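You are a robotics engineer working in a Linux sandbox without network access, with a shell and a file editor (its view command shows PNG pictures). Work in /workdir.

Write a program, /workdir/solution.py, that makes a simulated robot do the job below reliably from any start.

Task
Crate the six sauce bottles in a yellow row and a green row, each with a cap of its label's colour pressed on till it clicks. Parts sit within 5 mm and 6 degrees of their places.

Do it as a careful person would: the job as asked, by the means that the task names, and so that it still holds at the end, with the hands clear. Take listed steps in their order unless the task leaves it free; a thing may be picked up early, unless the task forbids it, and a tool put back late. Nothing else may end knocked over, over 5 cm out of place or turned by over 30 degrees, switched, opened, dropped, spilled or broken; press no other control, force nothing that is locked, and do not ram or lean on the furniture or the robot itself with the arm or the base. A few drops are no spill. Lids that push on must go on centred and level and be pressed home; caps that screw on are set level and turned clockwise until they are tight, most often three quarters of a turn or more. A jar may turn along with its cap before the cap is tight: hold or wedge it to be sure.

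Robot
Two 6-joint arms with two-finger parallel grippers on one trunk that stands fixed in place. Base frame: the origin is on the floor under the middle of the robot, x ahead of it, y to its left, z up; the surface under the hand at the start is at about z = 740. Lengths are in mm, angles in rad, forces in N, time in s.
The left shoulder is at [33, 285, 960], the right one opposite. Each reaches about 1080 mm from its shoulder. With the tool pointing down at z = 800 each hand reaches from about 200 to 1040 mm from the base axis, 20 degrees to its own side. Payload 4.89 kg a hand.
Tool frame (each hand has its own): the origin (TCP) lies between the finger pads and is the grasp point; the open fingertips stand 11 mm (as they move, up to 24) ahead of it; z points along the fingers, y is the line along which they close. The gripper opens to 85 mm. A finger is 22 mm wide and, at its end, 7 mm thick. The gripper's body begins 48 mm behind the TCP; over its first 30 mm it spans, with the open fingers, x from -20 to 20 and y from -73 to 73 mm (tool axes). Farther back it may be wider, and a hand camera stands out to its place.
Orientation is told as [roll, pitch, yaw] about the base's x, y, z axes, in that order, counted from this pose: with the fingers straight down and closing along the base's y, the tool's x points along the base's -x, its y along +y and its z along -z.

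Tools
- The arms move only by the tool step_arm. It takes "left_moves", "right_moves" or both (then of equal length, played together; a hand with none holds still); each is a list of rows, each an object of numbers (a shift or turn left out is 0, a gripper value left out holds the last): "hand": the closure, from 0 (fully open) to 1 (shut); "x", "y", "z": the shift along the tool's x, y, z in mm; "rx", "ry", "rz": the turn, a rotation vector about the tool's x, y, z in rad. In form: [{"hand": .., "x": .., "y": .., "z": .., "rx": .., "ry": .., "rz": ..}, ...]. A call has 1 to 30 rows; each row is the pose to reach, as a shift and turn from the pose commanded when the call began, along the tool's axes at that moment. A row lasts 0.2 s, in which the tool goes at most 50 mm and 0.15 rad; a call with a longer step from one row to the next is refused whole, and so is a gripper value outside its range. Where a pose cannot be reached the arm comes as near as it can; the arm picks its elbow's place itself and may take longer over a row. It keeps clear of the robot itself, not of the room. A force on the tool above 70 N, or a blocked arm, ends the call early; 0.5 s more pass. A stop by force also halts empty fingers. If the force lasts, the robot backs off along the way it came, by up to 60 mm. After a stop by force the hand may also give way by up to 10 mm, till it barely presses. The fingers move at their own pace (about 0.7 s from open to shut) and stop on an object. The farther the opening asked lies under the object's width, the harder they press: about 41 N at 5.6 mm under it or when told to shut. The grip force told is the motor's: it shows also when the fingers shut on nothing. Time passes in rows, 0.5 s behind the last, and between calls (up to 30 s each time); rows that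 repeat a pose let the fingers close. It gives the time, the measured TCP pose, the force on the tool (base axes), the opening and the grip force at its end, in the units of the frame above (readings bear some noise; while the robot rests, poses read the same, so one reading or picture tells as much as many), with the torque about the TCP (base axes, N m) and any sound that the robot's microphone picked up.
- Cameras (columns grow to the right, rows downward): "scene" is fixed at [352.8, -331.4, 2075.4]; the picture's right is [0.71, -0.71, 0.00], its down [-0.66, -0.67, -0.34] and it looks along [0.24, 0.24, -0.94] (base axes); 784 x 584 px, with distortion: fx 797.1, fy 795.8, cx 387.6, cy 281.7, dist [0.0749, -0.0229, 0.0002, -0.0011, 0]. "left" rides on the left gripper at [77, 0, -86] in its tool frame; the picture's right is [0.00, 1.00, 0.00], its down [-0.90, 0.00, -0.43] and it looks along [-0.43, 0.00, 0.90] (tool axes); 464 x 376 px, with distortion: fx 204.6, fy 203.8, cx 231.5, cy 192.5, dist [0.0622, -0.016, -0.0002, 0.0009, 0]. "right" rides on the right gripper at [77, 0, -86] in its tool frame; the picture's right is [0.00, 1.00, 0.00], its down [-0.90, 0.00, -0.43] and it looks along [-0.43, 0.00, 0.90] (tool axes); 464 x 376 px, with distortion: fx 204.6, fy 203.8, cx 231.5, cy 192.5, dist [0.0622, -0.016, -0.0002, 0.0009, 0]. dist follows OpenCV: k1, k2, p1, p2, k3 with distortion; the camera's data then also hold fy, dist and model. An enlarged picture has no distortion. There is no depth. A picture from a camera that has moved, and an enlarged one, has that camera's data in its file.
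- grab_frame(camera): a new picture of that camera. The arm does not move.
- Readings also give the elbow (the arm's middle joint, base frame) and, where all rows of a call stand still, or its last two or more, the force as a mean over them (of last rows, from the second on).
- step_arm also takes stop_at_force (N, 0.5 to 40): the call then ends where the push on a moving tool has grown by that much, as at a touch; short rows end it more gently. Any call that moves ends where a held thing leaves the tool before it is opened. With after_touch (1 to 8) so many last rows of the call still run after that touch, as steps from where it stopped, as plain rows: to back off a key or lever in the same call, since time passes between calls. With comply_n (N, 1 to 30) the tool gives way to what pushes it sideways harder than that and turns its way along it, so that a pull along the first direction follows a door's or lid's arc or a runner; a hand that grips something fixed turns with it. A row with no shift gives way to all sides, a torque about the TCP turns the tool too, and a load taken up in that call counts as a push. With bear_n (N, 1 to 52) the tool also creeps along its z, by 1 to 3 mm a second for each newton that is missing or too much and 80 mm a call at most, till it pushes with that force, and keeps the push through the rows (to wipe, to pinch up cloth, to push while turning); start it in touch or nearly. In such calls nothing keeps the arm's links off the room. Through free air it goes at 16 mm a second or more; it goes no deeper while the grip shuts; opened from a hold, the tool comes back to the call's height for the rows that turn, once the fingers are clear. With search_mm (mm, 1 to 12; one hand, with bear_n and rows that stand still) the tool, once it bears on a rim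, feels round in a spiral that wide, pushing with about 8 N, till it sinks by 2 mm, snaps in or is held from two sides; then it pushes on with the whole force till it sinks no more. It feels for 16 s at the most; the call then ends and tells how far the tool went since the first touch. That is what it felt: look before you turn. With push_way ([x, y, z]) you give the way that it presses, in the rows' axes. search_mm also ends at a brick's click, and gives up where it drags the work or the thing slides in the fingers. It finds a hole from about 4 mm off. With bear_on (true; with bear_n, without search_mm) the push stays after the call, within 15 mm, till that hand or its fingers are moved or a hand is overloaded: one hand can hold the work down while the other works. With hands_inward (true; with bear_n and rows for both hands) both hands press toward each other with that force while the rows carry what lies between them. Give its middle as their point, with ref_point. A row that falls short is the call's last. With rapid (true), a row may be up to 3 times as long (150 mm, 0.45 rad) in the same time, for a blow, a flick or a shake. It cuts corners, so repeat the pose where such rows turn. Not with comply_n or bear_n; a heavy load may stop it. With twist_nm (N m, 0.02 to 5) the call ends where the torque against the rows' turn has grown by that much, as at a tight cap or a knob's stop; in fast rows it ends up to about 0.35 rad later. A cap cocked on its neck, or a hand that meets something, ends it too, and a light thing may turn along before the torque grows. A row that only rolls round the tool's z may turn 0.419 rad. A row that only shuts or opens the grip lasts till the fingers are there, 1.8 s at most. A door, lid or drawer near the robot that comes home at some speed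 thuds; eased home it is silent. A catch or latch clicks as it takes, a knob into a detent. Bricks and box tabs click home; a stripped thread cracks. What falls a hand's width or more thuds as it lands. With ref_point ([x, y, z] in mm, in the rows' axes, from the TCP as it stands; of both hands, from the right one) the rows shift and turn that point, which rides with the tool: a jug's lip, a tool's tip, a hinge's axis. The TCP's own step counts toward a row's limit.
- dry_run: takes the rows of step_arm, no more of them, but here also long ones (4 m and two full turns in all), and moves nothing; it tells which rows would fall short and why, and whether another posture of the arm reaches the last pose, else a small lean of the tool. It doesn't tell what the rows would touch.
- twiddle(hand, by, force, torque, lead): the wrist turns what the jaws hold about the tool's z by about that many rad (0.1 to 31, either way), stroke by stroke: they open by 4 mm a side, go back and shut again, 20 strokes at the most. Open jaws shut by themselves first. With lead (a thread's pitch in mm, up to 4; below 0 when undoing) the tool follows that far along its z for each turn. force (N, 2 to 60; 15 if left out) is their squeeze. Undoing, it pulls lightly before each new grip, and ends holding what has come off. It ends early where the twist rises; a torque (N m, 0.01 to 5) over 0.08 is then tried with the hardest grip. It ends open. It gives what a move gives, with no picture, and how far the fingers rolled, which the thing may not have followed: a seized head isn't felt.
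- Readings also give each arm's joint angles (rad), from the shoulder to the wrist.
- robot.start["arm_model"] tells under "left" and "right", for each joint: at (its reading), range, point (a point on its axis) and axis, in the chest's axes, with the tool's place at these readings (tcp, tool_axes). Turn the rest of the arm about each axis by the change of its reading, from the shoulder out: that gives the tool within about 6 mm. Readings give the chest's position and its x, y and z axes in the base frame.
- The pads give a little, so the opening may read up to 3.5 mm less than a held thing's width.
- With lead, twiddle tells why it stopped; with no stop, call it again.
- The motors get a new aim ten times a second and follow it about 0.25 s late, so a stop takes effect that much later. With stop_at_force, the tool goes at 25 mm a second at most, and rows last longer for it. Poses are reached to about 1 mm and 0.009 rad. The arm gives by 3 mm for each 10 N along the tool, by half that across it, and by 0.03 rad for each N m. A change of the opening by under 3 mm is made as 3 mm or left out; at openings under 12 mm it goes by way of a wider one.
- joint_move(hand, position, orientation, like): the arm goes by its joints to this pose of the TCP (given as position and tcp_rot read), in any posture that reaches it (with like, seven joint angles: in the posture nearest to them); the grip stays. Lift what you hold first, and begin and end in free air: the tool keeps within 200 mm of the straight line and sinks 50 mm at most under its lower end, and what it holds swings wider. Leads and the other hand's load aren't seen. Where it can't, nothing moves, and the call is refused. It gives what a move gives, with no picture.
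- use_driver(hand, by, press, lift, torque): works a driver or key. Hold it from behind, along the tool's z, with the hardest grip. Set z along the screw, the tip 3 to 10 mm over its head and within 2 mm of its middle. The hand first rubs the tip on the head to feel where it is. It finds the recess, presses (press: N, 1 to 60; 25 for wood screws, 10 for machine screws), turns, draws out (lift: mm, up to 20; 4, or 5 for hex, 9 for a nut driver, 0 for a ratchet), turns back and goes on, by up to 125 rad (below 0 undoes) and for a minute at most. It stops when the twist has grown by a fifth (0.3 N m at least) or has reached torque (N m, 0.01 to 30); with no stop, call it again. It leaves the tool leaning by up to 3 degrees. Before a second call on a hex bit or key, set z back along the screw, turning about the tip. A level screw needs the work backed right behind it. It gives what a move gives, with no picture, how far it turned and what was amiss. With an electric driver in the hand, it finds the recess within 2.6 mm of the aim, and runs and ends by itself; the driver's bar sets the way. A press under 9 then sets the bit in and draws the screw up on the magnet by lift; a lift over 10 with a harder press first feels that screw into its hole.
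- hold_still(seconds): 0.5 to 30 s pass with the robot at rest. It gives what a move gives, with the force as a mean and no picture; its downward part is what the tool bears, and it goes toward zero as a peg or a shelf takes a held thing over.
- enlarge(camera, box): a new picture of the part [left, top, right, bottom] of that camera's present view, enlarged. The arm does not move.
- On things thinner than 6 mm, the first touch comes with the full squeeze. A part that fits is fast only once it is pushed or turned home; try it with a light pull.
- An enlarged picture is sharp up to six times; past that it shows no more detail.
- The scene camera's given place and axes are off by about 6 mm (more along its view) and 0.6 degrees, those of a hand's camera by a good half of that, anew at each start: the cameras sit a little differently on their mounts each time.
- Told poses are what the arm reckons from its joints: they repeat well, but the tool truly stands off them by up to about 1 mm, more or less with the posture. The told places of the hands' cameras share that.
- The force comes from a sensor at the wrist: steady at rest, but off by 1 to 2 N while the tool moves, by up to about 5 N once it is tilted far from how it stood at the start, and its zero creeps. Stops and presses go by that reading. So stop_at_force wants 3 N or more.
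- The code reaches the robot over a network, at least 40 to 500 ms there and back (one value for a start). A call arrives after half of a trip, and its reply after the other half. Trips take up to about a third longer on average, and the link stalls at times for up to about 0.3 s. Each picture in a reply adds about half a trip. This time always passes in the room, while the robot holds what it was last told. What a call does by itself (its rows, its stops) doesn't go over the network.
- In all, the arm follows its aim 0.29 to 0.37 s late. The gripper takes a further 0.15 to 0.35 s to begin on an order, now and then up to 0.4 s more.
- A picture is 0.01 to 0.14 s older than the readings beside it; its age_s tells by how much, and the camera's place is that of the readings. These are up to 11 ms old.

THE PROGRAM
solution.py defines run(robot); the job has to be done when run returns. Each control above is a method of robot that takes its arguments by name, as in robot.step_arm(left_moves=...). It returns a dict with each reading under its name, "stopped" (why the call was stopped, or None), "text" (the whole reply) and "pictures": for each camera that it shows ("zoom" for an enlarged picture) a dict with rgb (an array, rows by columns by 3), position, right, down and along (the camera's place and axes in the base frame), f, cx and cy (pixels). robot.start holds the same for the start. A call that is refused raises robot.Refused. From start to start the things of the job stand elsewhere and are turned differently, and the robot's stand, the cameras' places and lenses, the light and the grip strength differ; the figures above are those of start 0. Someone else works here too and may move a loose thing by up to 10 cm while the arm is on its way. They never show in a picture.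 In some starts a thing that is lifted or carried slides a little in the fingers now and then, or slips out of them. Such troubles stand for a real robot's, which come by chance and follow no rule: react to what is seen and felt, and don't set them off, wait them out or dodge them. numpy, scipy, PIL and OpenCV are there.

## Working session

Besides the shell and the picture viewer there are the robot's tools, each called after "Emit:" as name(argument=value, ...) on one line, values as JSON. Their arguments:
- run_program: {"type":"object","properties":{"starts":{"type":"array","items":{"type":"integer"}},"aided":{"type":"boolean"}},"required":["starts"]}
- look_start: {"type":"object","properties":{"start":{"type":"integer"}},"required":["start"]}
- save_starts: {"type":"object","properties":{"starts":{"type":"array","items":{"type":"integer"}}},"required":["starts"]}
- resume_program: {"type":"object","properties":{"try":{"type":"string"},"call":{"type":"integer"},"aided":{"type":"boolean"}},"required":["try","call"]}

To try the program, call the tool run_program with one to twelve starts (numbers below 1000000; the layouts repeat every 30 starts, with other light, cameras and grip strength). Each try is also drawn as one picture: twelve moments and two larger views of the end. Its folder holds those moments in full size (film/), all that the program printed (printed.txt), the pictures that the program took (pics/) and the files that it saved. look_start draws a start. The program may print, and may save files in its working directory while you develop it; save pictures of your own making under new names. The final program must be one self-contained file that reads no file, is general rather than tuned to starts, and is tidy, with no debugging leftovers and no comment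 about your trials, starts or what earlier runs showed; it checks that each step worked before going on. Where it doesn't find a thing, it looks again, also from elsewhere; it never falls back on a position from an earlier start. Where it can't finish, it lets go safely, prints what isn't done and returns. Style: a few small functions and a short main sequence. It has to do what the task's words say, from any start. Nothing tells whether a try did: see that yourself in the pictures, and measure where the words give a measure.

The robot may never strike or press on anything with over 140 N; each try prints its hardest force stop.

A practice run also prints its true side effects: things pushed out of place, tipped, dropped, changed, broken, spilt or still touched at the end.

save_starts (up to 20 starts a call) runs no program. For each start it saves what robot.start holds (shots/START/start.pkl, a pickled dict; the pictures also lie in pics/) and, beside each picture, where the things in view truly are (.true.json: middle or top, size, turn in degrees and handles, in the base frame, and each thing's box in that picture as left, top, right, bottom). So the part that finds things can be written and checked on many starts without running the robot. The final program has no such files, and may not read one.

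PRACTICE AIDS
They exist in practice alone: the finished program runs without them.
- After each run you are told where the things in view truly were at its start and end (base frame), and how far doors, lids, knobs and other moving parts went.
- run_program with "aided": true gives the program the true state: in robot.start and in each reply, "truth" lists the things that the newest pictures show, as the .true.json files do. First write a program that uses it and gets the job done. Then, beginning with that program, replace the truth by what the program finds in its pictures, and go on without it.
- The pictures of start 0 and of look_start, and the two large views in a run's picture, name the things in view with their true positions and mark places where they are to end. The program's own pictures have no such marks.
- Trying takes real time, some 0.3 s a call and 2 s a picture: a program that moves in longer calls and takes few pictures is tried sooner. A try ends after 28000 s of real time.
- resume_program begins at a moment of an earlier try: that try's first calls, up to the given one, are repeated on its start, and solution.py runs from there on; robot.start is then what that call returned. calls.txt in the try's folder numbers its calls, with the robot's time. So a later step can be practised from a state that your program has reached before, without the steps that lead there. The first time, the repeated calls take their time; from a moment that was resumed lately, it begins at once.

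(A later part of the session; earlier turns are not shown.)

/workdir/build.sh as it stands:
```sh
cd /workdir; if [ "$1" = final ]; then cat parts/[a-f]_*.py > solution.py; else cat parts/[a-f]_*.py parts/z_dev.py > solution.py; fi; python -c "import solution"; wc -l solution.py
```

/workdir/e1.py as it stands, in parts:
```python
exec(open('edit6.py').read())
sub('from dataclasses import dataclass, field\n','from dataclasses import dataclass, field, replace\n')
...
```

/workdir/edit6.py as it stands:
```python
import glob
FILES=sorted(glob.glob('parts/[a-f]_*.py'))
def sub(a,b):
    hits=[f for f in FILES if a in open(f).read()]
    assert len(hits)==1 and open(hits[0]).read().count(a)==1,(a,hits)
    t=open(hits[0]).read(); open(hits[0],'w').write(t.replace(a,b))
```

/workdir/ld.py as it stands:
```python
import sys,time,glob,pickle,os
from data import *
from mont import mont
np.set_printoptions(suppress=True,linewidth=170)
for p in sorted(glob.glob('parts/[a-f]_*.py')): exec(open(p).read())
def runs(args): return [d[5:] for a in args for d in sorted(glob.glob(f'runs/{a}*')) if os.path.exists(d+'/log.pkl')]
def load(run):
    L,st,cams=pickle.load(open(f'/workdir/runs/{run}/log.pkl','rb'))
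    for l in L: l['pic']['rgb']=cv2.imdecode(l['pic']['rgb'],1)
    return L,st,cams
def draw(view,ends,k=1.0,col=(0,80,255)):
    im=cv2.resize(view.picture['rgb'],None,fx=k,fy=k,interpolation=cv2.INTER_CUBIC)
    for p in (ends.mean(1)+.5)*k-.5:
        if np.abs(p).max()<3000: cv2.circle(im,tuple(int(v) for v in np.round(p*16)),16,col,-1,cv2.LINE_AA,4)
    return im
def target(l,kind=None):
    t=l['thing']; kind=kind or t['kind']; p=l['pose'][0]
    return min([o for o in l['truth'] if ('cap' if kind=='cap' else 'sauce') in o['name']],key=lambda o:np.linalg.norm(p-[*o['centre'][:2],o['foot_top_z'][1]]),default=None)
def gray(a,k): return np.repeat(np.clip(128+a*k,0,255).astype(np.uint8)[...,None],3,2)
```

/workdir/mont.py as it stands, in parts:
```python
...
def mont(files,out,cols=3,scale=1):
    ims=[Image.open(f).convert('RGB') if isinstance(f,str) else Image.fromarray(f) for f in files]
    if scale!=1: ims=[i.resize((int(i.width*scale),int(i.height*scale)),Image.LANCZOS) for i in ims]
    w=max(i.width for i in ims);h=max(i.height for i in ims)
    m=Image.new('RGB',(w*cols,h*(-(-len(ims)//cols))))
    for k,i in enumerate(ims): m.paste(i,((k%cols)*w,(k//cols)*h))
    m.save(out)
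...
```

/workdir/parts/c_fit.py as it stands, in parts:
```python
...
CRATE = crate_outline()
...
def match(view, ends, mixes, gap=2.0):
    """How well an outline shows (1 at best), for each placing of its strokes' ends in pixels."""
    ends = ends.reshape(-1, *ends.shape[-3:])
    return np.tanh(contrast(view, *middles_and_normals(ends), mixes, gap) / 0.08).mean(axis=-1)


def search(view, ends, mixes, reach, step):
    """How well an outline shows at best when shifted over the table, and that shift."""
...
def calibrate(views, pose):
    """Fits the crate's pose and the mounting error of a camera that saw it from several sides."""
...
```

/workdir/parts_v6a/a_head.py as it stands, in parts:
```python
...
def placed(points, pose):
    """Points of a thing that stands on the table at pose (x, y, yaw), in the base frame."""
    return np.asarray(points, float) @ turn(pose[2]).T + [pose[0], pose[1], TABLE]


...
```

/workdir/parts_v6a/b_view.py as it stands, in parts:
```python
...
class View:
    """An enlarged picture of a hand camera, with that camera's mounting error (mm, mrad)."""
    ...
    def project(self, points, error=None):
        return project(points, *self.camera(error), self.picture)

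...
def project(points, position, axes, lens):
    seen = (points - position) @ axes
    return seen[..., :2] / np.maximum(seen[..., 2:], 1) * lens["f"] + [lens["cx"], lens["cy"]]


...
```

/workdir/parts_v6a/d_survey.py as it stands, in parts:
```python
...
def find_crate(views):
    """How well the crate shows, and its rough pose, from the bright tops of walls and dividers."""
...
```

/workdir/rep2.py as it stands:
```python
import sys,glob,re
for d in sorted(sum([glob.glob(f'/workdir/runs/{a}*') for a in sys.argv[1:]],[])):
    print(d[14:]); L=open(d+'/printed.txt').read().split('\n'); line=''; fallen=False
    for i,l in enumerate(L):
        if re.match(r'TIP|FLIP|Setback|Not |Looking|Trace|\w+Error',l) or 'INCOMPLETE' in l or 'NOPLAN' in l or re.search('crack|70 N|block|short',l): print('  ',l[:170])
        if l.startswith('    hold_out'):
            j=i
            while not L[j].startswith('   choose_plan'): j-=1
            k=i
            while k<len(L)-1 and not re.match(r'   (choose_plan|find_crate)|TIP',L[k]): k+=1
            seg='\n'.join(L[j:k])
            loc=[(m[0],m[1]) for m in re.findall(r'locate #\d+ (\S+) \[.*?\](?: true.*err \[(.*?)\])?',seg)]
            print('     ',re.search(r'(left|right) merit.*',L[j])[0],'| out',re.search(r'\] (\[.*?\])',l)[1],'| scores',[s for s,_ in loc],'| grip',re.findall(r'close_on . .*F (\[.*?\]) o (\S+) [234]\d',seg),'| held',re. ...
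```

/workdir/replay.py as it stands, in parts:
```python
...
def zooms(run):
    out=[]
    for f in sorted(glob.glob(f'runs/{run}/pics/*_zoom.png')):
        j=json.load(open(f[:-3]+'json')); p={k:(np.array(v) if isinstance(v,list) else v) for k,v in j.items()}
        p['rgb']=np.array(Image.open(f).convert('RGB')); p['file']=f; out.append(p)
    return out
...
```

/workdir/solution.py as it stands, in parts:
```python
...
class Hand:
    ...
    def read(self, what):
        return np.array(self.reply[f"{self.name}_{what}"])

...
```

```bash
cd /workdir && python rep2.py 036 | cut -c1-160; sh build.sh final; awk 'length>120{print FILENAME": "FNR}' solution.py; python -m pyflakes solution.py 2>&1 | head; python - <<'EOF'
import ast,re
t=open('/workdir/solution.py').read(); tree=ast.parse(t)
names=[n.name for n in ast.walk(tree) if isinstance(n,(ast.FunctionDef,ast.ClassDef))]
for n in tree.body:
    if isinstance(n,ast.Assign): names+=[x.id for tg in n.targets for x in ast.walk(tg) if isinstance(x,ast.Name)]
    if isinstance(n,(ast.Import,ast.ImportFrom)): names+=[a.asname or a.name for a in n.names]
print('unused:',[n for n in names if len(re.findall(r'\b'+n+r'\b',t))<2])
print('longest:',sorted([(n.end_lineno-n.lineno+1,n.name) for n in ast.walk(tree) if isinstance(n,ast.FunctionDef)])[-6:])
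print(re.findall(r'.*(?:open\(|pickle|truth|TIP |DEBUG).*',t))
EOF
```

```text
036_start11
   TIP no shove 0
   Setback with a green bottle: it is not in the fingers.
   TIP shoved [-0.76  0.65  0.  ] with 3 in
   Setback with a green cap: it has shifted in the fingers.
036_start19
   TIP shoved [ 0.91 -0.41 -0.  ] with 1 in
   Setback with a green bottle: the crate has moved.
   TIP no shove 364
036_start27
   TIP shoved [-0.81  0.59  0.  ] with 1 in
   Setback with a green bottle: the crate has moved.
   TIP no shove 143
1096 solution.py
python3.13: No module named pyflakes
unused: ['run']
longest: [(18, 'measure_crate'), (18, 'transfer'), (19, 'pick'), (20, 'explore'), (21, 'cap_bottle'), (22, 'hand_over')]
['FINGERTIP = 24.0            # how far the shut fingers stand ahead of the TCP', '    pushes = [placed([(-27 * way, 0, 26), (10 * way, 0, 26)], pose) - FINGERTIP * axes[:, 2] for way in (1, -1)]']
```

```bash
cd /workdir && grep -n -A32 "TIP shoved" runs/036_start11/printed.txt | cut -c1-190; sed -n 1,8p solution.py
```

```text
114:TIP shoved [-0.76  0.65  0.  ] with 3 in
115-    pick l 217.5 [796.6 303.7 999.8] [ 0.004 -0.066 -0.155] F [-0.2  0.4  0.1] o 0.0 28.3   
116-    pick l 219.2 [ 796.6  303.7 1000. ] [ 0.004 -0.066 -0.155] F [-0.2  0.1  0.2] o 49.7 0.0   
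117-   locate #57 0.96 [798.2 305.4 740. ] true [798.0, 305.0, 748.0] [740.0, 756.0] tilt 0 err [0.2 0.4]
118-   locate #58 0.93 [798.2 305.4 740. ] true [798.0, 305.0, 748.0] [740.0, 756.0] tilt 0 err [0.2 0.4]
119-   locate HOLLOW #58 0.19 [796.5 304.2 740. ] true [798.0, 305.0, 748.0] [740.0, 756.0] tilt 0 err [-1.5 -0.8]
120-    pick l 221.5 [797.3 304.8 811. ] [ 0.004 -0.066 -0.155] F [0.3 0.1 0.3] o 49.7 0.0   
121-   locate #59 0.94 [799.  305.1 740. ] true [798.0, 305.0, 748.0] [740.0, 756.0] tilt 0 err [1.  0.1]
122-    close_on l 224.2 [798.2 305.7 766.1] [ 0.004 -0.068 -0.155] F [0.5 0.  0.3] o 49.7 0.0   
123-    close_on l 226.3 [798.2 305.6 766.2] [ 0.004 -0.068 -0.155] F [ 0.6 -0.1  0.4] o 35.1 36.4   
124-    carry l 227.4 [798.1 305.6 795.8] [ 0.003 -0.066 -0.155] F [ 0.4  0.2 -0.9] o 35.1 36.2   
125-    carry l 229.7 [ 797.3  306.2 1000. ] [ 0.003 -0.066 -0.155] F [ 0.1  0.1 -0.7] o 35.1 36.3   
126-    move_over l 233.2 [ 821.6  -10.9 1000.4] [ 0.    -0.074 -0.517] F [-0.3  0.2 -0.1] o 33.2 21.3   
127-Setback with a green cap: it has shifted in the fingers.
128-    move_over l 236.7 [ 798.1  305.7 1000.6] [ 0.    -0.07  -0.155] F [0.1 0.  0.6] o 33.2 20.5   
129-    free_hand l 238.9 [798.3 305.  793.9] [ 0.    -0.07  -0.157] F [ 0.2  0.  -0.3] o 33.2 20.3   
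130-    set_down l 241.2 [798.3 304.8 762.7] [ 0.    -0.07  -0.157] F [ 0.  -0.1  1.3] o 33.2 20.6  stopped in row 4 (left hand): the force on the tool changed by as much as was asked; the c
131-    let_go l 242.5 [798.3 304.8 762.7] [ 0.    -0.07  -0.157] F [0.  0.3 0.8] o 50.5 0.0   
132-    let_go l 243.6 [798.  305.  812.3] [ 0.    -0.068 -0.157] F [ 0.4  0.  -0.8] o 50.5 0.0   
133-    free_hand l 244.5 [798.2 304.9 812.6] [ 0.    -0.07  -0.157] F [-0.1  0.4 -0.6] o 50.5 0.1   
134-    free_hand l 246.6 [ 797.7  304.6 1000.3] [ 0.    -0.07  -0.157] F [ 0.2  0.4 -1.1] o 50.5 0.1   
135-    park l 250.9 [ 399.9  399.7 1150.2] [ 0.    -0.002  0.   ] F [-0.1  0.1 -0.5] o 50.5 0.1   
136-   find_crate 0.62 [726.    39.     0.42] [([727.0, 39.0, 781.0], 25.0)]
137-   fit_crate 0.03 [751.42   8.17   0.19] [([727.0, 39.0, 781.0], 25.0)]
138-   fit_crate 0.21 [726.78  38.57   0.44] [([727.0, 39.0, 781.0], 25.0)]
139-   fit_fallen 0.13 [ 739.65 -130.31    0.91] n4
140-   fit_fallen 0.23 [571.94 422.2    1.24] n2
141-   fit_fallen 0.06 [669.97 190.41  -2.73] n7
142-   fit_fallen 0.12 [619.68 309.17   0.81] n7
143-   find_supplies (Counter(), [('yb', 611.0, 302.0), ('yb', 729.0, -138.0), ('yb', 567.0, 412.0), ('gc', 565.0, 148.0), ('yc', 865.0, -168.0), ('gc', 711.0, 198.0), ('yc', 699.0, 396.0), 
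144-   choose_plan PLAN green cap [565. 148.] -> [800.5  36.7 916.5] left merit 41 lean 0.00 yaws -0.49 -0.22
145-    park r 268.3 [ 399.  -399.5 1149.9] [ 0.002 -0.002 -0.002] F [ 0.7 -0.2  0.8] o 50.0 0.1   
146-    pick l 270.4 [564.4 147.1 999.2] [-0.007 -0.002 -0.499] F [-0.1  0.5  0. ] o 50.5 0.2   
"""Crates six sauce bottles in a green and a yellow row and presses a matching cap on each.

The work follows the leaflet on the table: green bottles in the back row, their caps, then the
yellow bottles in the front row and their caps. A cap that the full crate would hem in is first
laid out in the open. Everything is found with the hand cameras.
Lengths are in mm, angles in rad, forces in N; places are in the robot's base frame.
"""
from collections import Counter
```

```bash
cd /workdir && python - <<'EOF'
exec(open('edit6.py').read())
sub('''laid out in the open. Everything is found with the hand cameras.
''','''laid out in the open. Everything is found with the hand cameras. A thing that has moved or slipped
is sought anew; a fallen bottle or an upturned cap is righted by passing it from hand to hand.
''')
EOF
sh build.sh final && cp solution.py solution_v6.py && rm -rf parts_v6 && cp -r parts parts_v6 && grep -c "development" solution.py
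```

```text
1097 solution.py
0
```

Emit:
run_program(starts=[160,161,162,163,164,165,166,167,168,169,170,171])

```text
start 160: the program ran to its end; ended at 528 s after 304 calls; force stops 0; side effects: none; picture: runs/037_start160/film.png
truly, at the start (base frame, mm): bottle crate middle [646.0, 66.0, 781.0], turned -170.0 degrees; yellow label sauce bottle middle [489.0, 293.0, 830.0], turned -38.0 degrees; yellow label sauce bottle middle [666.0, -361.0, 830.0], turned 11.0 degrees; yellow label sauce bottle middle [743.0, 206.0, 830.0], turned 77.0 degrees; green label sauce bottle middle [487.0, -323.0, 830.0], turned -91.0 degrees; green label sauce bottle middle [678.0, 383.0, 830.0], turned -70.0 degrees; green label sauce bottle middle [747.0, -207.0, 830.0], turned 103.0 degrees; yellow bottle cap middle [496.0, -115.0, 748.0], turned 58.0 degrees; yellow bottle cap middle [410.0, 116.0, 748.0], turned 77.0 degrees; yellow bottle cap middle [364.0, -96.0, 748.0], turned 125.0 degrees; green bottle cap middle [584.0, 274.0, 748.0], turned -53.0 degrees; green bottle cap middle [584.0, -118.0, 748.0], turned -124.0 degrees; green bottle cap middle [529.0, -186.0, 748.0], turned -73.0 degrees; leaflet middle [911.0, -24.0, 873.0], turned -91.0 degrees
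truly, at the end (base frame, mm): bottle crate middle [647.0, 66.0, 781.0], turned -170.0 degrees; yellow label sauce bottle middle [705.0, 111.0, 838.0], turned -62.0 degrees; yellow label sauce bottle middle [640.0, 99.0, 838.0], turned 62.0 degrees; yellow label sauce bottle middle [575.0, 87.0, 838.0], turned 62.0 degrees; green label sauce bottle middle [652.0, 33.0, 838.0], turned -66.0 degrees; green label sauce bottle middle [717.0, 45.0, 838.0], turned -96.0 degrees; green label sauce bottle middle [587.0, 22.0, 838.0], turned 125.0 degrees; yellow bottle cap middle [705.0, 111.0, 923.0], turned 77.0 degrees; yellow bottle cap middle [575.0, 87.0, 923.0], turned 86.0 degrees; yellow bottle cap middle [640.0, 99.0, 923.0], turned 135.0 degrees; green bottle cap middle [587.0, 22.0, 923.0], turned -15.0 degrees; green bottle cap middle [717.0, 45.0, 923.0], turned -119.0 degrees; green bottle cap middle [652.0, 33.0, 923.0], turned -78.0 degrees

start 161: the program ran to its end; ended at 593 s after 303 calls; force stops 0; side effects: none; picture: runs/037_start161/film.png
truly, at the start (base frame, mm): bottle crate middle [752.0, 9.0, 781.0], turned 12.0 degrees; yellow label sauce bottle middle [570.0, 414.0, 830.0], turned 51.0 degrees; yellow label sauce bottle middle [730.0, -139.0, 830.0], turned -174.0 degrees; yellow label sauce bottle middle [615.0, 302.0, 830.0], turned -171.0 degrees; green label sauce bottle middle [552.0, 24.0, 830.0], turned -88.0 degrees; green label sauce bottle middle [469.0, 296.0, 830.0], turned 19.0 degrees; green label sauce bottle middle [547.0, -88.0, 830.0], turned -42.0 degrees; yellow bottle cap middle [701.0, 399.0, 748.0], turned 140.0 degrees; yellow bottle cap middle [782.0, 198.0, 748.0], turned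 72.0 degrees; yellow bottle cap middle [865.0, -166.0, 748.0], turned -4.0 degrees; green bottle cap middle [798.0, 305.0, 748.0], turned -111.0 degrees; green bottle cap middle [714.0, 199.0, 748.0], turned -140.0 degrees; green bottle cap middle [566.0, 149.0, 748.0], turned 21.0 degrees
truly, at the end (base frame, mm): bottle crate middle [752.0, 9.0, 781.0], turned 12.0 degrees; yellow label sauce bottle middle [808.0, 56.0, 838.0], turned 11.0 degrees; yellow label sauce bottle middle [680.0, 28.0, 838.0], turned -145.0 degrees; yellow label sauce bottle middle [745.0, 43.0, 838.0], turned 172.0 degrees; green label sauce bottle middle [694.0, -36.0, 838.0], turned -99.0 degrees; green label sauce bottle middle [823.0, -8.0, 838.0], turned 6.0 degrees; green label sauce bottle middle [758.0, -24.0, 838.0], turned -47.0 degrees; yellow bottle cap middle [808.0, 56.0, 923.0], turned 115.0 degrees; yellow bottle cap middle [745.0, 43.0, 923.0], turned 67.0 degrees; yellow bottle cap middle [680.0, 28.0, 923.0], turned 30.0 degrees; green bottle cap middle [823.0, -8.0, 923.0], turned -131.0 degrees; green bottle cap middle [758.0, -24.0, 923.0], turned -153.0 degrees; green bottle cap middle [694.0, -36.0, 923.0], turned 29.0 degrees

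start 162: the program ran to its end; ended at 649 s after 339 calls; force stops 0; side effects: none; picture: runs/037_start162/film.png
truly, at the start (base frame, mm): bottle crate middle [679.0, -1.0, 781.0], turned 90.0 degrees; yellow label sauce bottle middle [650.0, 414.0, 830.0], turned 174.0 degrees; yellow label sauce bottle middle [649.0, -265.0, 830.0], turned 130.0 degrees; yellow label sauce bottle middle [742.0, 324.0, 830.0], turned 97.0 degrees; green label sauce bottle middle [513.0, -206.0, 830.0], turned -18.0 degrees; green label sauce bottle middle [603.0, 256.0, 830.0], turned -126.0 degrees; green label sauce bottle middle [771.0, -280.0, 830.0], turned 2.0 degrees; yellow bottle cap middle [492.0, 163.0, 748.0], turned -25.0 degrees; yellow bottle cap middle [547.0, -61.0, 748.0], turned 85.0 degrees; yellow bottle cap middle [635.0, 178.0, 748.0], turned -174.0 degrees; green bottle cap middle [431.0, -117.0, 748.0], turned 43.0 degrees; green bottle cap middle [801.0, -97.0, 748.0], turned 8.0 degrees; green bottle cap middle [499.0, 95.0, 748.0], turned -23.0 degrees
truly, at the end (base frame, mm): bottle crate middle [679.0, -1.0, 781.0], turned 90.0 degrees; yellow label sauce bottle middle [645.0, -67.0, 838.0], turned 135.0 degrees; yellow label sauce bottle middle [647.0, 65.0, 838.0], turned 155.0 degrees; yellow label sauce bottle middle [645.0, 0.0, 838.0], turned 55.0 degrees; green label sauce bottle middle [712.0, 65.0, 838.0], turned 8.0 degrees; green label sauce bottle middle [713.0, 1.0, 838.0], turned -172.0 degrees; green label sauce bottle middle [712.0, -67.0, 838.0], turned 19.0 degrees; yellow bottle cap middle [645.0, -67.0, 923.0], turned -39.0 degrees; yellow bottle cap middle [645.0, 0.0, 923.0], turned 99.0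 degrees; yellow bottle cap middle [647.0, 65.0, 923.0], turned -152.0 degrees; green bottle cap middle [713.0, 1.0, 923.0], turned 52.0 degrees; green bottle cap middle [712.0, 65.0, 923.0], turned -98.0 degrees; green bottle cap middle [712.0, -67.0, 923.0], turned -38.0 degrees
Setback with a yellow cap: it has moved.

start 163: the program ran to its end; ended at 567 s after 337 calls; force stops 0; side effects: none; picture: runs/037_start163/film.png
truly, at the start (base frame, mm): bottle crate middle [695.0, 35.0, 781.0], turned 2.0 degrees; yellow label sauce bottle middle [752.0, 166.0, 830.0], turned 127.0 degrees; yellow label sauce bottle middle [772.0, -307.0, 830.0], turned 91.0 degrees; yellow label sauce bottle middle [576.0, 221.0, 830.0], turned -124.0 degrees; green label sauce bottle middle [479.0, -106.0, 830.0], turned 63.0 degrees; green label sauce bottle middle [722.0, 436.0, 830.0], turned 139.0 degrees; green label sauce bottle middle [604.0, -118.0, 830.0], turned -42.0 degrees; yellow bottle cap middle [667.0, 216.0, 748.0], turned -173.0 degrees; yellow bottle cap middle [743.0, 278.0, 748.0], turned -10.0 degrees; yellow bottle cap middle [496.0, -3.0, 748.0], turned -10.0 degrees; green bottle cap middle [516.0, 420.0, 748.0], turned 121.0 degrees; green bottle cap middle [758.0, -97.0, 748.0], turned -40.0 degrees; green bottle cap middle [644.0, -253.0, 748.0], turned 47.0 degrees; leaflet middle [958.0, 105.0, 873.0], turned -91.0 degrees
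truly, at the end (base frame, mm): bottle crate middle [695.0, 35.0, 781.0], turned 2.0 degrees; yellow label sauce bottle middle [695.0, 68.0, 838.0], turned 103.0 degrees; yellow label sauce bottle middle [627.0, 66.0, 838.0], turned 123.0 degrees; yellow label sauce bottle middle [761.0, 71.0, 838.0], turned -158.0 degrees; green label sauce bottle middle [630.0, 0.0, 838.0], turned 62.0 degrees; green label sauce bottle middle [763.0, 5.0, 838.0], turned 107.0 degrees; green label sauce bottle middle [697.0, 2.0, 838.0], turned -38.0 degrees; yellow bottle cap middle [695.0, 68.0, 923.0], turned 162.0 degrees; yellow bottle cap middle [761.0, 71.0, 923.0], turned -40.0 degrees; yellow bottle cap middle [627.0, 66.0, 923.0], turned -12.0 degrees; green bottle cap middle [763.0, 5.0, 923.0], turned 91.0 degrees; green bottle cap middle [630.0, 0.0, 923.0], turned -73.0 degrees; green bottle cap middle [697.0, 2.0, 923.0], turned 82.0 degrees
Setback with a green cap: it has moved.

start 164: the program ran to its end; ended at 153 s after 120 calls; force stops 0; side effects: none; picture: runs/037_start164/film.png
truly, at the start (base frame, mm): bottle crate middle [615.0, 62.0, 781.0], turned 99.0 degrees; yellow label sauce bottle middle [374.0, 100.0, 830.0], turned 121.0 degrees; yellow label sauce bottle middle [691.0, -152.0, 830.0], turned 27.0 degrees; yellow label sauce bottle middle [414.0, 321.0, 830.0], turned -70.0 degrees; green label sauce bottle middle [680.0, -256.0, 830.0], turned 53.0 degrees; green label sauce bottle middle [460.0, 187.0, 830.0], turned 5.0 degrees; green label sauce bottle middle [763.0, 80.0, 830.0], turned 72.0 degrees; yellow bottle cap middle [548.0, 232.0, 748.0], turned -161.0 degrees; yellow bottle cap middle [757.0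, 177.0, 748.0], turned 9.0 degrees; yellow bottle cap middle [561.0, -269.0, 748.0], turned -78.0 degrees; green bottle cap middle [557.0, 381.0, 748.0], turned -22.0 degrees; green bottle cap middle [609.0, 285.0, 748.0], turned -79.0 degrees; green bottle cap middle [480.0, -6.0, 748.0], turned -12.0 degrees
truly, at the end (base frame, mm): bottle crate middle [615.0, 62.0, 781.0], turned 99.0 degrees; yellow label sauce bottle middle [374.0, 100.0, 830.0], turned 121.0 degrees; yellow label sauce bottle middle [691.0, -152.0, 830.0], turned 27.0 degrees; yellow label sauce bottle middle [414.0, 321.0, 830.0], turned -70.0 degrees; green label sauce bottle middle [680.0, -256.0, 830.0], turned 53.0 degrees; green label sauce bottle middle [460.0, 187.0, 830.0], turned 5.0 degrees; green label sauce bottle middle [763.0, 80.0, 830.0], turned 72.0 degrees; yellow bottle cap middle [548.0, 232.0, 748.0], turned -161.0 degrees; yellow bottle cap middle [757.0, 177.0, 748.0], turned 9.0 degrees; yellow bottle cap middle [561.0, -269.0, 748.0], turned -78.0 degrees; green bottle cap middle [557.0, 381.0, 748.0], turned -22.0 degrees; green bottle cap middle [609.0, 285.0, 748.0], turned -79.0 degrees; green bottle cap middle [480.0, -6.0, 748.0], turned -12.0 degrees
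Looking again: the crate is not where it seemed to be.
Looking again: the crate is not where it seemed to be.
Looking again: the crate is not where it seemed to be.
Looking again: the crate is not where it seemed to be.
Not finished: the crate was not found, so nothing is crated.

start 165: the program ran to its end; ended at 608 s after 373 calls; force stops 0; side effects: none; picture: runs/037_start165/film.png
truly, at the start (base frame, mm): bottle crate middle [605.0, 93.0, 781.0], turned 155.0 degrees; yellow label sauce bottle middle [582.0, 428.0, 830.0], turned 43.0 degrees; yellow label sauce bottle middle [652.0, -149.0, 830.0], turned 14.0 degrees; yellow label sauce bottle middle [719.0, 270.0, 830.0], turned -170.0 degrees; green label sauce bottle middle [439.0, -125.0, 830.0], turned -49.0 degrees; green label sauce bottle middle [781.0, 392.0, 830.0], turned -158.0 degrees; green label sauce bottle middle [536.0, -138.0, 830.0], turned 66.0 degrees; yellow bottle cap middle [611.0, 304.0, 748.0], turned 155.0 degrees; yellow bottle cap middle [438.0, 386.0, 748.0], turned -68.0 degrees; yellow bottle cap middle [683.0, -302.0, 748.0], turned 103.0 degrees; green bottle cap middle [454.0, 305.0, 748.0], turned -40.0 degrees; green bottle cap middle [658.0, -68.0, 748.0], turned -76.0 degrees; green bottle cap middle [418.0, 79.0, 748.0], turned 102.0 degrees; leaflet middle [879.0, 102.0, 873.0], turned -94.0 degrees
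truly, at the end (base frame, mm): bottle crate middle [605.0, 93.0, 781.0], turned 155.0 degrees; yellow label sauce bottle middle [651.0, 36.0, 838.0], turned -34.0 degrees; yellow label sauce bottle middle [532.0, 91.0, 838.0], turned 3.0 degrees; yellow label sauce bottle middle [591.0, 65.0, 838.0], turned 139.0 degrees; green label sauce bottle middle [560.0, 151.0, 838.0], turned -79.0 degrees; green label sauce bottle middle [678.0, 94.0, 838.0], turned 176.0 degrees; green label sauce bottle middle [620.0, 123.0, 838.0], turned 58.0 degrees; yellow bottle cap middle [532.0, 91.0, 923.0], turned 90.0 degrees; yellow bottle cap middle [591.0, 65.0, 923.0], turned -127.0 degrees; yellow bottle cap middle [651.0, 36.0, 923.0], turned 115.0 degrees; green bottle cap middle [678.0, 94.0, 923.0], turned -52.0 degrees; green bottle cap middle [560.0, 151.0, 923.0], turned 25.0 degrees; green bottle cap middle [620.0, 123.0, 923.0], turned 106.0 degrees
Setback with a green bottle: it is not in the fingers.
Setback with a green cap: it has shifted in the fingers.

start 166: the program ran to its end; ended at 491 s after 302 calls; force stops 0; side effects: none; picture: runs/037_start166/film.png
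truly, at the start (base frame, mm): bottle crate middle [634.0, 6.0, 781.0], turned 102.0 degrees; yellow label sauce bottle middle [462.0, 259.0, 830.0], turned 72.0 degrees; yellow label sauce bottle middle [507.0, -322.0, 830.0], turned -100.0 degrees; yellow label sauce bottle middle [694.0, 227.0, 830.0], turned -158.0 degrees; green label sauce bottle middle [376.0, -110.0, 830.0], turned 83.0 degrees; green label sauce bottle middle [546.0, 351.0, 830.0], turned 178.0 degrees; green label sauce bottle middle [657.0, -277.0, 830.0], turned 165.0 degrees; yellow bottle cap middle [406.0, 110.0, 748.0], turned -84.0 degrees; yellow bottle cap middle [595.0, -166.0, 748.0], turned 173.0 degrees; yellow bottle cap middle [771.0, 10.0, 748.0], turned 131.0 degrees; green bottle cap middle [508.0, -201.0, 748.0], turned -100.0 degrees; green bottle cap middle [504.0, -114.0, 748.0], turned -104.0 degrees; green bottle cap middle [567.0, -219.0, 748.0], turned -89.0 degrees
truly, at the end (base frame, mm): bottle crate middle [634.0, 6.0, 781.0], turned 102.0 degrees; yellow label sauce bottle middle [601.0, 1.0, 838.0], turned 56.0 degrees; yellow label sauce bottle middle [615.0, -64.0, 838.0], turned -77.0 degrees; yellow label sauce bottle middle [588.0, 66.0, 838.0], turned -174.0 degrees; green label sauce bottle middle [654.0, 77.0, 838.0], turned 109.0 degrees; green label sauce bottle middle [679.0, -50.0, 838.0], turned 149.0 degrees; green label sauce bottle middle [667.0, 13.0, 838.0], turned -142.0 degrees; yellow bottle cap middle [615.0, -64.0, 923.0], turned -86.0 degrees; yellow bottle cap middle [601.0, 1.0, 923.0], turned 170.0 degrees; yellow bottle cap middle [588.0, 66.0, 923.0], turned -130.0 degrees; green bottle cap middle [679.0, -50.0, 923.0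], turned -51.0 degrees; green bottle cap middle [667.0, 13.0, 923.0], turned -73.0 degrees; green bottle cap middle [654.0, 77.0, 923.0], turned -37.0 degrees

start 167: the program ran to its end; ended at 505 s after 304 calls; force stops 0; side effects: none; picture: runs/037_start167/film.png
truly, at the start (base frame, mm): bottle crate middle [675.0, -4.0, 781.0], turned -87.0 degrees; yellow label sauce bottle middle [800.0, 60.0, 830.0], turned -93.0 degrees; yellow label sauce bottle middle [580.0, -173.0, 830.0], turned 79.0 degrees; yellow label sauce bottle middle [834.0, 346.0, 830.0], turned 110.0 degrees; green label sauce bottle middle [481.0, -31.0, 830.0], turned 162.0 degrees; green label sauce bottle middle [625.0, 392.0, 830.0], turned -125.0 degrees; green label sauce bottle middle [819.0, -265.0, 830.0], turned -93.0 degrees; yellow bottle cap middle [700.0, 221.0, 748.0], turned -5.0 degrees; yellow bottle cap middle [471.0, -129.0, 748.0], turned 63.0 degrees; yellow bottle cap middle [478.0, 92.0, 748.0], turned 102.0 degrees; green bottle cap middle [575.0, 315.0, 748.0], turned 167.0 degrees; green bottle cap middle [479.0, 191.0, 748.0], turned -45.0 degrees; green bottle cap middle [541.0, 156.0, 748.0], turned 175.0 degrees
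truly, at the end (base frame, mm): bottle crate middle [675.0, -4.0, 781.0], turned -87.0 degrees; yellow label sauce bottle middle [638.0, 61.0, 838.0], turned -115.0 degrees; yellow label sauce bottle middle [643.0, -7.0, 838.0], turned 104.0 degrees; yellow label sauce bottle middle [646.0, -71.0, 838.0], turned 91.0 degrees; green label sauce bottle middle [704.0, 65.0, 838.0], turned 149.0 degrees; green label sauce bottle middle [712.0, -67.0, 838.0], turned -159.0 degrees; green label sauce bottle middle [708.0, -2.0, 838.0], turned -42.0 degrees; yellow bottle cap middle [646.0, -71.0, 923.0], turned -27.0 degrees; yellow bottle cap middle [643.0, -7.0, 923.0], turned 77.0 degrees; yellow bottle cap middle [638.0, 61.0, 923.0], turned 93.0 degrees; green bottle cap middle [712.0, -67.0, 923.0], turned 128.0 degrees; green bottle cap middle [708.0, -2.0, 923.0], turned -64.0 degrees; green bottle cap middle [704.0, 65.0, 923.0], turned 161.0 degrees

start 168: the program ran to its end; ended at 678 s after 368 calls; force stops 0; side effects: none; picture: runs/037_start168/film.png
truly, at the start (base frame, mm): bottle crate middle [663.0, -54.0, 781.0], turned -174.0 degrees; yellow label sauce bottle middle [598.0, 302.0, 830.0], turned -142.0 degrees; yellow label sauce bottle middle [770.0, -265.0, 830.0], turned -79.0 degrees; yellow label sauce bottle middle [432.0, 355.0, 830.0], turned -174.0 degrees; green label sauce bottle middle [653.0, -376.0, 830.0], turned 45.0 degrees; green label sauce bottle middle [827.0, 356.0, 830.0], turned 138.0 degrees; green label sauce bottle middle [585.0, -201.0, 830.0], turned 9.0 degrees; yellow bottle cap middle [396.0, -84.0, 748.0], turned -28.0 degrees; yellow bottle cap middle [763.0, 201.0, 748.0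], turned -89.0 degrees; yellow bottle cap middle [462.0, 179.0, 748.0], turned 97.0 degrees; green bottle cap middle [685.0, 133.0, 748.0], turned -175.0 degrees; green bottle cap middle [396.0, -151.0, 748.0], turned -145.0 degrees; green bottle cap middle [647.0, -270.0, 748.0], turned -85.0 degrees; leaflet middle [913.0, 81.0, 873.0], turned -91.0 degrees
truly, at the end (base frame, mm): bottle crate middle [663.0, -54.0, 781.0], turned -174.0 degrees; yellow label sauce bottle middle [659.0, -20.0, 838.0], turned -166.0 degrees; yellow label sauce bottle middle [594.0, -28.0, 838.0], turned -41.0 degrees; yellow label sauce bottle middle [726.0, -13.0, 838.0], turned 148.0 degrees; green label sauce bottle middle [730.0, -81.0, 838.0], turned 67.0 degrees; green label sauce bottle middle [667.0, -87.0, 838.0], turned 115.0 degrees; green label sauce bottle middle [600.0, -93.0, 838.0], turned 17.0 degrees; yellow bottle cap middle [594.0, -28.0, 923.0], turned -32.0 degrees; yellow bottle cap middle [726.0, -13.0, 923.0], turned -109.0 degrees; yellow bottle cap middle [659.0, -20.0, 923.0], turned 92.0 degrees; green bottle cap middle [600.0, -93.0, 923.0], turned -179.0 degrees; green bottle cap middle [667.0, -87.0, 923.0], turned -169.0 degrees; green bottle cap middle [730.0, -81.0, 923.0], turned -73.0 degrees
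Setback with a green bottle: it is not in the fingers.
Setback with a yellow cap: it has moved.

start 169: the program ran to its end; ended at 510 s after 338 calls; force stops 0; side effects: none; picture: runs/037_start169/film.png
truly, at the start (base frame, mm): bottle crate middle [636.0, 31.0, 781.0], turned -89.0 degrees; yellow label sauce bottle middle [642.0, 299.0, 830.0], turned 171.0 degrees; yellow label sauce bottle middle [587.0, -255.0, 830.0], turned -16.0 degrees; yellow label sauce bottle middle [798.0, 195.0, 830.0], turned 93.0 degrees; green label sauce bottle middle [564.0, -154.0, 830.0], turned -109.0 degrees; green label sauce bottle middle [855.0, 405.0, 830.0], turned -171.0 degrees; green label sauce bottle middle [703.0, -175.0, 830.0], turned -40.0 degrees; yellow bottle cap middle [380.0, 106.0, 748.0], turned -13.0 degrees; yellow bottle cap middle [439.0, 207.0, 748.0], turned 77.0 degrees; yellow bottle cap middle [456.0, -136.0, 748.0], turned -81.0 degrees; green bottle cap middle [720.0, 329.0, 748.0], turned 18.0 degrees; green bottle cap middle [430.0, 287.0, 748.0], turned -74.0 degrees; green bottle cap middle [522.0, -10.0, 748.0], turned 115.0 degrees; leaflet middle [961.0, 138.0, 873.0], turned -90.0 degrees
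truly, at the end (base frame, mm): bottle crate middle [636.0, 31.0, 781.0], turned -89.0 degrees; yellow label sauce bottle middle [601.0, 31.0, 838.0], turned 148.0 degrees; yellow label sauce bottle middle [604.0, -37.0, 838.0], turned 1.0 degrees; yellow label sauce bottle middle [601.0, 98.0, 838.0], turned 65.0 degrees; green label sauce bottle middle [667.0, 98.0, 838.0], turned -80.0 degrees; green label sauce bottle middle [671.0, -34.0, 838.0], turned 154.0 degrees; green label sauce bottle middle [670.0, 31.0, 838.0], turned -10.0 degrees; yellow bottle cap middle [601.0, 98.0, 923.0], turned -15.0 degrees; yellow bottle cap middle [604.0, -37.0, 923.0], turned 67.0 degrees; yellow bottle cap middle [601.0, 31.0, 923.0], turned -77.0 degrees; green bottle cap middle [667.0, 98.0, 923.0], turned 87.0 degrees; green bottle cap middle [671.0, -34.0, 923.0], turned -105.0 degrees; green bottle cap middle [670.0, 31.0, 923.0], turned 108.0 degrees
Setback with a green cap: it has moved.

start 170: the program ran to its end; ended at 601 s after 323 calls; force stops 0; side effects: none; picture: runs/037_start170/film.png
truly, at the start (base frame, mm): bottle crate middle [717.0, 23.0, 781.0], turned -86.0 degrees; yellow label sauce bottle middle [519.0, 311.0, 830.0], turned -114.0 degrees; yellow label sauce bottle middle [656.0, -351.0, 830.0], turned 60.0 degrees; yellow label sauce bottle middle [759.0, 206.0, 830.0], turned 94.0 degrees; green label sauce bottle middle [650.0, -216.0, 830.0], turned -39.0 degrees; green label sauce bottle middle [654.0, 317.0, 830.0], turned 41.0 degrees; green label sauce bottle middle [748.0, -228.0, 830.0], turned -105.0 degrees; yellow bottle cap middle [503.0, -46.0, 748.0], turned -152.0 degrees; yellow bottle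 cap middle [568.0, -91.0, 748.0], turned -83.0 degrees; yellow bottle cap middle [837.0, 43.0, 748.0], turned 52.0 degrees; green bottle cap middle [847.0, -121.0, 748.0], turned 137.0 degrees; green bottle cap middle [657.0, 201.0, 748.0], turned 72.0 degrees; green bottle cap middle [834.0, -197.0, 748.0], turned -66.0 degrees
truly, at the end (base frame, mm): bottle crate middle [717.0, 23.0, 781.0], turned -86.0 degrees; yellow label sauce bottle middle [683.0, 22.0, 838.0], turned -134.0 degrees; yellow label sauce bottle middle [688.0, -46.0, 838.0], turned 84.0 degrees; yellow label sauce bottle middle [679.0, 88.0, 838.0], turned 68.0 degrees; green label sauce bottle middle [745.0, 91.0, 838.0], turned 8.0 degrees; green label sauce bottle middle [750.0, 27.0, 838.0], turned 6.0 degrees; green label sauce bottle middle [754.0, -40.0, 838.0], turned -91.0 degrees; yellow bottle cap middle [679.0, 88.0, 923.0], turned -149.0 degrees; yellow bottle cap middle [683.0, 22.0, 923.0], turned -65.0 degrees; yellow bottle cap middle [688.0, -46.0, 923.0], turned 11.0 degrees; green bottle cap middle [750.0, 27.0, 923.0], turned -165.0 degrees; green bottle cap middle [745.0, 91.0, 923.0], turned 82.0 degrees; green bottle cap middle [754.0, -40.0, 923.0], turned -23.0 degrees

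start 171: the program ran to its end; ended at 561 s after 338 calls; force stops 0; side effects: none; picture: runs/037_start171/film.png
truly, at the start (base frame, mm): bottle crate middle [648.0, 64.0, 781.0], turned -98.0 degrees; yellow label sauce bottle middle [490.0, 352.0, 830.0], turned -114.0 degrees; yellow label sauce bottle middle [648.0, -215.0, 830.0], turned 90.0 degrees; yellow label sauce bottle middle [429.0, 226.0, 830.0], turned 16.0 degrees; green label sauce bottle middle [468.0, -96.0, 830.0], turned -49.0 degrees; green label sauce bottle middle [630.0, 356.0, 830.0], turned 126.0 degrees; green label sauce bottle middle [751.0, -181.0, 830.0], turned 121.0 degrees; yellow bottle cap middle [581.0, 259.0, 748.0], turned -129.0 degrees; yellow bottle cap middle [490.0, 17.0, 748.0], turned -24.0 degrees; yellow bottle cap middle [779.0, -64.0, 748.0], turned 44.0 degrees; green bottle cap middle [607.0, -122.0, 748.0], turned 144.0 degrees; green bottle cap middle [709.0, 281.0, 748.0], turned 155.0 degrees; green bottle cap middle [512.0, 213.0, 748.0], turned 1.0 degrees
truly, at the end (base frame, mm): bottle crate middle [648.0, 64.0, 781.0], turned -98.0 degrees; yellow label sauce bottle middle [624.0, 135.0, 838.0], turned -133.0 degrees; yellow label sauce bottle middle [614.0, 68.0, 838.0], turned 112.0 degrees; yellow label sauce bottle middle [606.0, 4.0, 838.0], turned -9.0 degrees; green label sauce bottle middle [672.0, -6.0, 838.0], turned -39.0 degrees; green label sauce bottle middle [690.0, 125.0, 838.0], turned 107.0 degrees; green label sauce bottle middle [680.0, 58.0, 838.0], turned 155.0 degrees; yellow bottle cap middle [624.0, 135.0, 923.0], turned -154.0 degrees; yellow bottle cap middle [614.0, 68.0, 923.0],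 turned -28.0 degrees; yellow bottle cap middle [606.0, 4.0, 923.0], turned -4.0 degrees; green bottle cap middle [680.0, 58.0, 923.0], turned 123.0 degrees; green bottle cap middle [690.0, 125.0, 923.0], turned 112.0 degrees; green bottle cap middle [672.0, -6.0, 923.0], turned 80.0 degrees
Setback with a yellow cap: it has moved.
```

```bash
cd /workdir && cat > t_164.py <<'EOF'
exec(open('replay.py').read())
Z=zooms('037_start164'); print(len(Z)); true=np.array([615,62,np.radians(99-180)])
i=0; ims=[]
calls=open('runs/037_start164/calls.txt').read().split('\n')
for a in range(4):
    views=[View(p,np.zeros(6)) for p in Z[i:i+16]]
    s,p=find_crate(views); print('attempt',a,'find',round(s,2),p.round(2),'true',true.round(2))
    V=[View(q,np.zeros(6)) for q in Z[i+16:i+20]]
    sc,v=calibrate(V,p); print('  calibrate',round(sc,2),v.round(2),[round(float(match(w,w.project(placed(CRATE.ends,v[:3]),v[3:]),CRATE.mixes)[0]),2) for w in V])
    sc2,v2=calibrate(V,true); print('  from truth',round(sc2,2),v2.round(2))
    if a<2: ims+=[draw(w,w.project(placed(CRATE.ends,v[:3]),v[3:])) for w in V]
    i+=20
    if sc>0.65:
        V=[View(q,np.zeros(6)) for q in Z[i:i+4]]; sc,v=calibrate(V,p); print('  right',round(sc,2),v.round(2)); i+=4
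mont(ims,'v/c164.png',4,0.8)
EOF
python t_164.py
```

```text
80
attempt 0 find 0.4 [609.    66.    -1.41] true [615.    62.    -1.41]
  calibrate 0.33 [612.95  63.32  -1.37   4.28   4.17   3.5   33.45  -4.75 -52.61] [0.32, 0.51, 0.28, 0.22]
  from truth 0.33 [612.96  63.33  -1.37   4.17   4.16   3.46  33.37  -4.3  -52.85]
attempt 1 find 0.34 [612.    66.    -1.41] true [615.    62.    -1.41]
  calibrate 0.47 [614.95  61.17  -1.39  28.9    5.56   7.97  34.96 -90.84 -47.34] [0.49, 0.49, 0.44, 0.48]
  from truth 0.42 [613.19  62.27  -1.37   7.69  16.32   6.89  74.88 -17.08 -52.82]
attempt 2 find 0.46 [612.    66.    -1.41] true [615.    62.    -1.41]
  calibrate 0.61 [615.33  60.78  -1.4   18.61  -6.38  11.17  -6.77 -58.48 -33.79] [0.73, 0.53, 0.71, 0.45]
  from truth 0.33 [616.06  64.22  -1.34  -3.49  -4.89   1.45  -4.76  36.86 -68.03]
attempt 3 find 0.47 [609.    66.    -1.41] true [615.    62.    -1.41]
  calibrate 0.44 [612.67  62.18  -1.37   4.07  15.63   6.08  70.27  -7.34 -51.92] [0.5, 0.58, 0.33, 0.36]
  from truth 0.44 [612.71  62.15  -1.37   4.74  15.77   6.14  70.8   -9.53 -52.11]
```

View /workdir/v/c164.png

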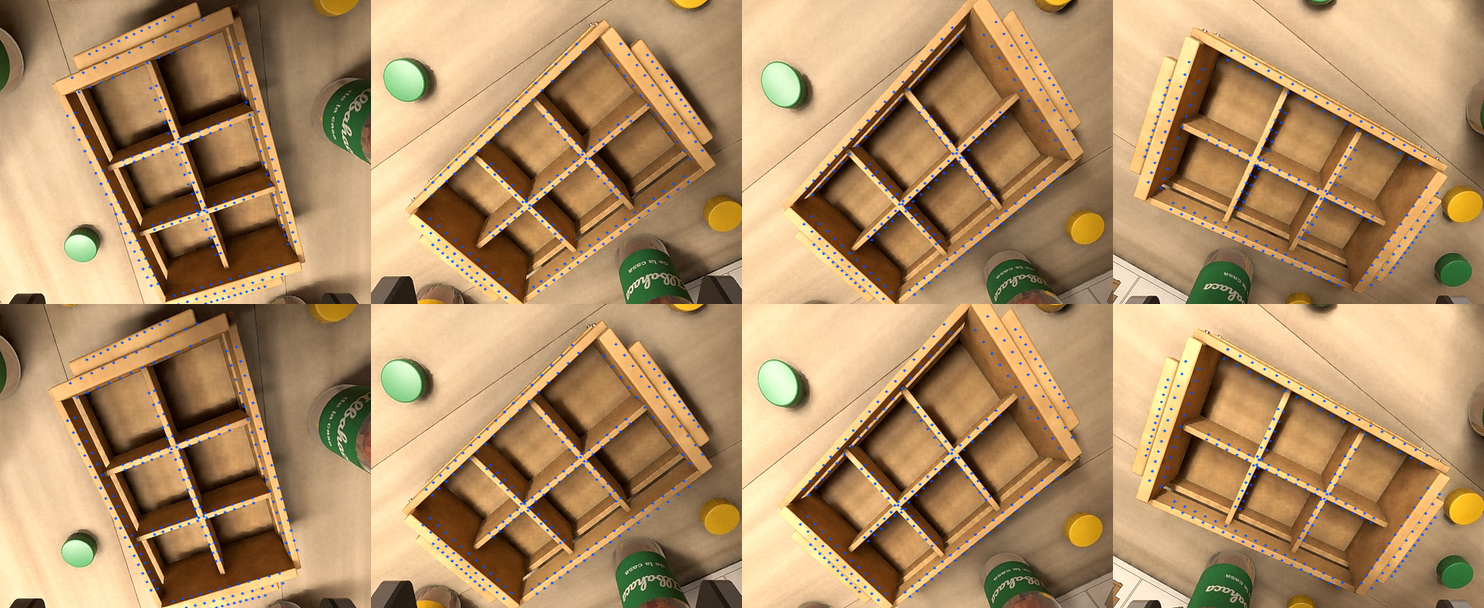

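```bash
cd /workdir && cat > t_164b.py <<'EOF'
exec(open('replay.py').read())
Z=zooms('037_start164'); true=np.array([615,62,np.radians(99-180)])
rng=np.random.default_rng(0)
for a in (0,2):
    V=[View(q,np.zeros(6)) for q in Z[20*a+16:20*a+20]]
    def model(values): return [(w,w.project(placed(CRATE.ends,values[:3]),values[3:]),CRATE.mixes) for w in V]
    # per-view free fit: x y z yaw
    for w in V:
        best=max(((*search(w,placed(CRATE.ends,true+[0,0,yaw])+[0,0,dz],CRATE.mixes,24,2),dz,yaw) for dz in range(-30,41,5) for yaw in np.radians(np.arange(-6,6.1,1))),key=lambda r:r[0])
        print(a,'%.2f'%best[0],best[1],'dz',best[2],'dyaw %.1f'%np.degrees(best[3]),'f',round(w.picture['f'],1),w.picture['position'].round())
print(open('runs/037_start164/pics/000_left.json').read()[:700]); print(open('runs/037_start160/pics/000_left.json').read()[:700])
EOF
python t_164b.py | tr -s ' \n' | cut -c1-200 | head -90
```

```text
0 0.88 [0 0 0] dz 15 dyaw 0.0 f 424.4 [ 628. 155. 1086.]
0 0.90 [-2 0 0] dz 15 dyaw 0.0 f 442.7 [ 516. 127. 1087.]
0 0.88 [-2 -2 0] dz 15 dyaw 0.0 f 378.8 [ 582. 84. 1088.]
0 0.93 [-2 -4 0] dz 15 dyaw 0.0 f 424.4 [ 535. 11. 1087.]
2 0.88 [0 0 0] dz 15 dyaw 0.0 f 428.1 [ 631. 155. 1088.]
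2 0.91 [-2 0 0] dz 15 dyaw 0.0 f 440.6 [ 518. 127. 1087.]
2 0.85 [0 0 0] dz 15 dyaw 0.0 f 375.9 [ 586. 83. 1087.]
2 0.93 [-2 -4 0] dz 15 dyaw 0.0 f 426.2 [ 538. 12. 1087.]
{"position": [518.8, 330.6, 1123.4], "right": [0.0013, 1.0, -0.0017], "down": [0.9031, -0.0004, 0.4294], "along": [0.4294, -0.0022, -0.9031], "f": 204.6, "cx": 231.5, "cy": 192.5, "fy": 203.8, "dist":
{"position": [549.0, 257.2, 1096.9], "right": [-0.0011, 1.0, 0.0007], "down": [0.9028, 0.0007, 0.4301], "along": [0.4301, 0.0012, -0.9028], "f": 204.6, "cx": 231.5, "cy": 192.5, "fy": 203.8, "dist": [
```

```bash
cd /workdir && cat > ev_err.py <<'EOF'
exec(open('replay.py').read())
from multiprocessing import Pool
def one(run):
    out=[]
    fs=sorted(glob.glob(f'runs/{run}/pics/*_zoom.png'))[:24]; Z=[]
    for f in fs:
        j=json.load(open(f[:-3]+'json')); p={k:(np.array(v) if isinstance(v,list) else v) for k,v in j.items()}
        p['rgb']=np.array(Image.open(f).convert('RGB')); Z.append(p)
    if len(Z)<24: return None
    s0,p=find_crate([View(q,np.zeros(6)) for q in Z[:16]])
    for h in (0,1):
        s,v=calibrate([View(q,np.zeros(6)) for q in Z[16+4*h:20+4*h]],p); out.append((run,h,s0,s,v))
    return out
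R=[d[5:] for a in ('018','020','021','023','030','037') for d in sorted(glob.glob(f'runs/{a}_*'))]
cv2.setNumThreads(1)
with Pool(os.cpu_count()) as P: res=[x for r in P.map(one,R) if r for x in r]
pickle.dump(res,open('err.pkl','wb'))
E=np.array([v[3:] for r,h,s0,s,v in res if s>0.65]); print(len(res),len(E)); print('std',E.std(0).round(1)); print('max',abs(E).max(0).round(1))
for r,h,s0,s,v in sorted(res,key=lambda x:x[3])[:8]: print(r,h,round(s0,2),round(s,2),v.round(1))
print()
for r,h,s0,s,v in sorted(res,key=lambda x:-np.linalg.norm(x[4][3:]))[:10]: print(r,h,round(s0,2),round(s,2),v.round(1))
EOF
nproc; time python ev_err.py
```

```text
2
144 142
std [2.2 2.3 3.9 4.  3.7 4.7]
max [ 6.9  7.6 12.3  9.9 12.2 15.6]
037_start164 1 0.4 0.07 [600.3  51.7  -1.4  11.3   2.9  -9.3  -0.8 -37.8  10.9]
037_start164 0 0.4 0.33 [612.9  63.3  -1.4   4.3   4.2   3.5  33.4  -4.7 -52.6]
021_start124 0 0.77 0.81 [610.6  43.8  -1.5   0.5   5.2   1.8   7.5   3.   -3.4]
030_start149 0 0.77 0.82 [629.4 -81.7  -1.6  -0.8  -0.9   4.8   5.1   5.1   4.2]
023_start138 0 0.81 0.83 [662.9 -54.8   0.1   3.2   1.1  -0.8  -3.2  -5.1  -1.7]
021_start124 1 0.77 0.84 [611.8  42.6  -1.5   3.3   1.3   1.   -4.8   2.5  -4.9]
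020_start119 1 0.45 0.85 [629.1 -81.1  -1.6  -2.1  -3.3 -12.3  -7.7   8.2  -0.7]
020_start115 0 0.71 0.86 [697.4  21.2   0.2  -2.1   0.3   5.8  -5.6   4.1   4.5]

037_start164 0 0.4 0.33 [612.9  63.3  -1.4   4.3   4.2   3.5  33.4  -4.7 -52.6]
037_start164 1 0.4 0.07 [600.3  51.7  -1.4  11.3   2.9  -9.3  -0.8 -37.8  10.9]
020_start120 1 0.63 0.94 [751.2 -20.5  -0.2  -1.    2.8   3.3   1.4  12.2 -15.6]
020_start119 1 0.45 0.85 [629.1 -81.1  -1.6  -2.1  -3.3 -12.3  -7.7   8.2  -0.7]
021_start128 1 0.73 0.91 [642.7 -19.5  -1.5  -0.2   0.9  -5.1  -3.7   2.4  11.6]
037_start168 0 0.65 0.9 [663.7 -53.3   0.1   2.6   1.3  10.   -1.4  -4.4   6.4]
020_start123 1 0.69 0.93 [637.9  44.4   1.5   0.5   0.8  -8.3   1.7   4.6   8.5]
020_start112 1 0.78 0.94 [593.1  24.8   0.1   1.3  -1.   -0.7  -3.6  -3.1  11.7]
021_start133 1 0.55 0.93 [696.7  35.6   0.    1.2  -0.2  -7.9   8.6   4.4  -1.9]
030_start152 1 0.81 0.9 [600.3 120.2  -1.4  -2.5   2.4   3.1   5.9   9.    4.6]
real	1m17.692s
user	2m28.521s
sys	0m2.092s
```

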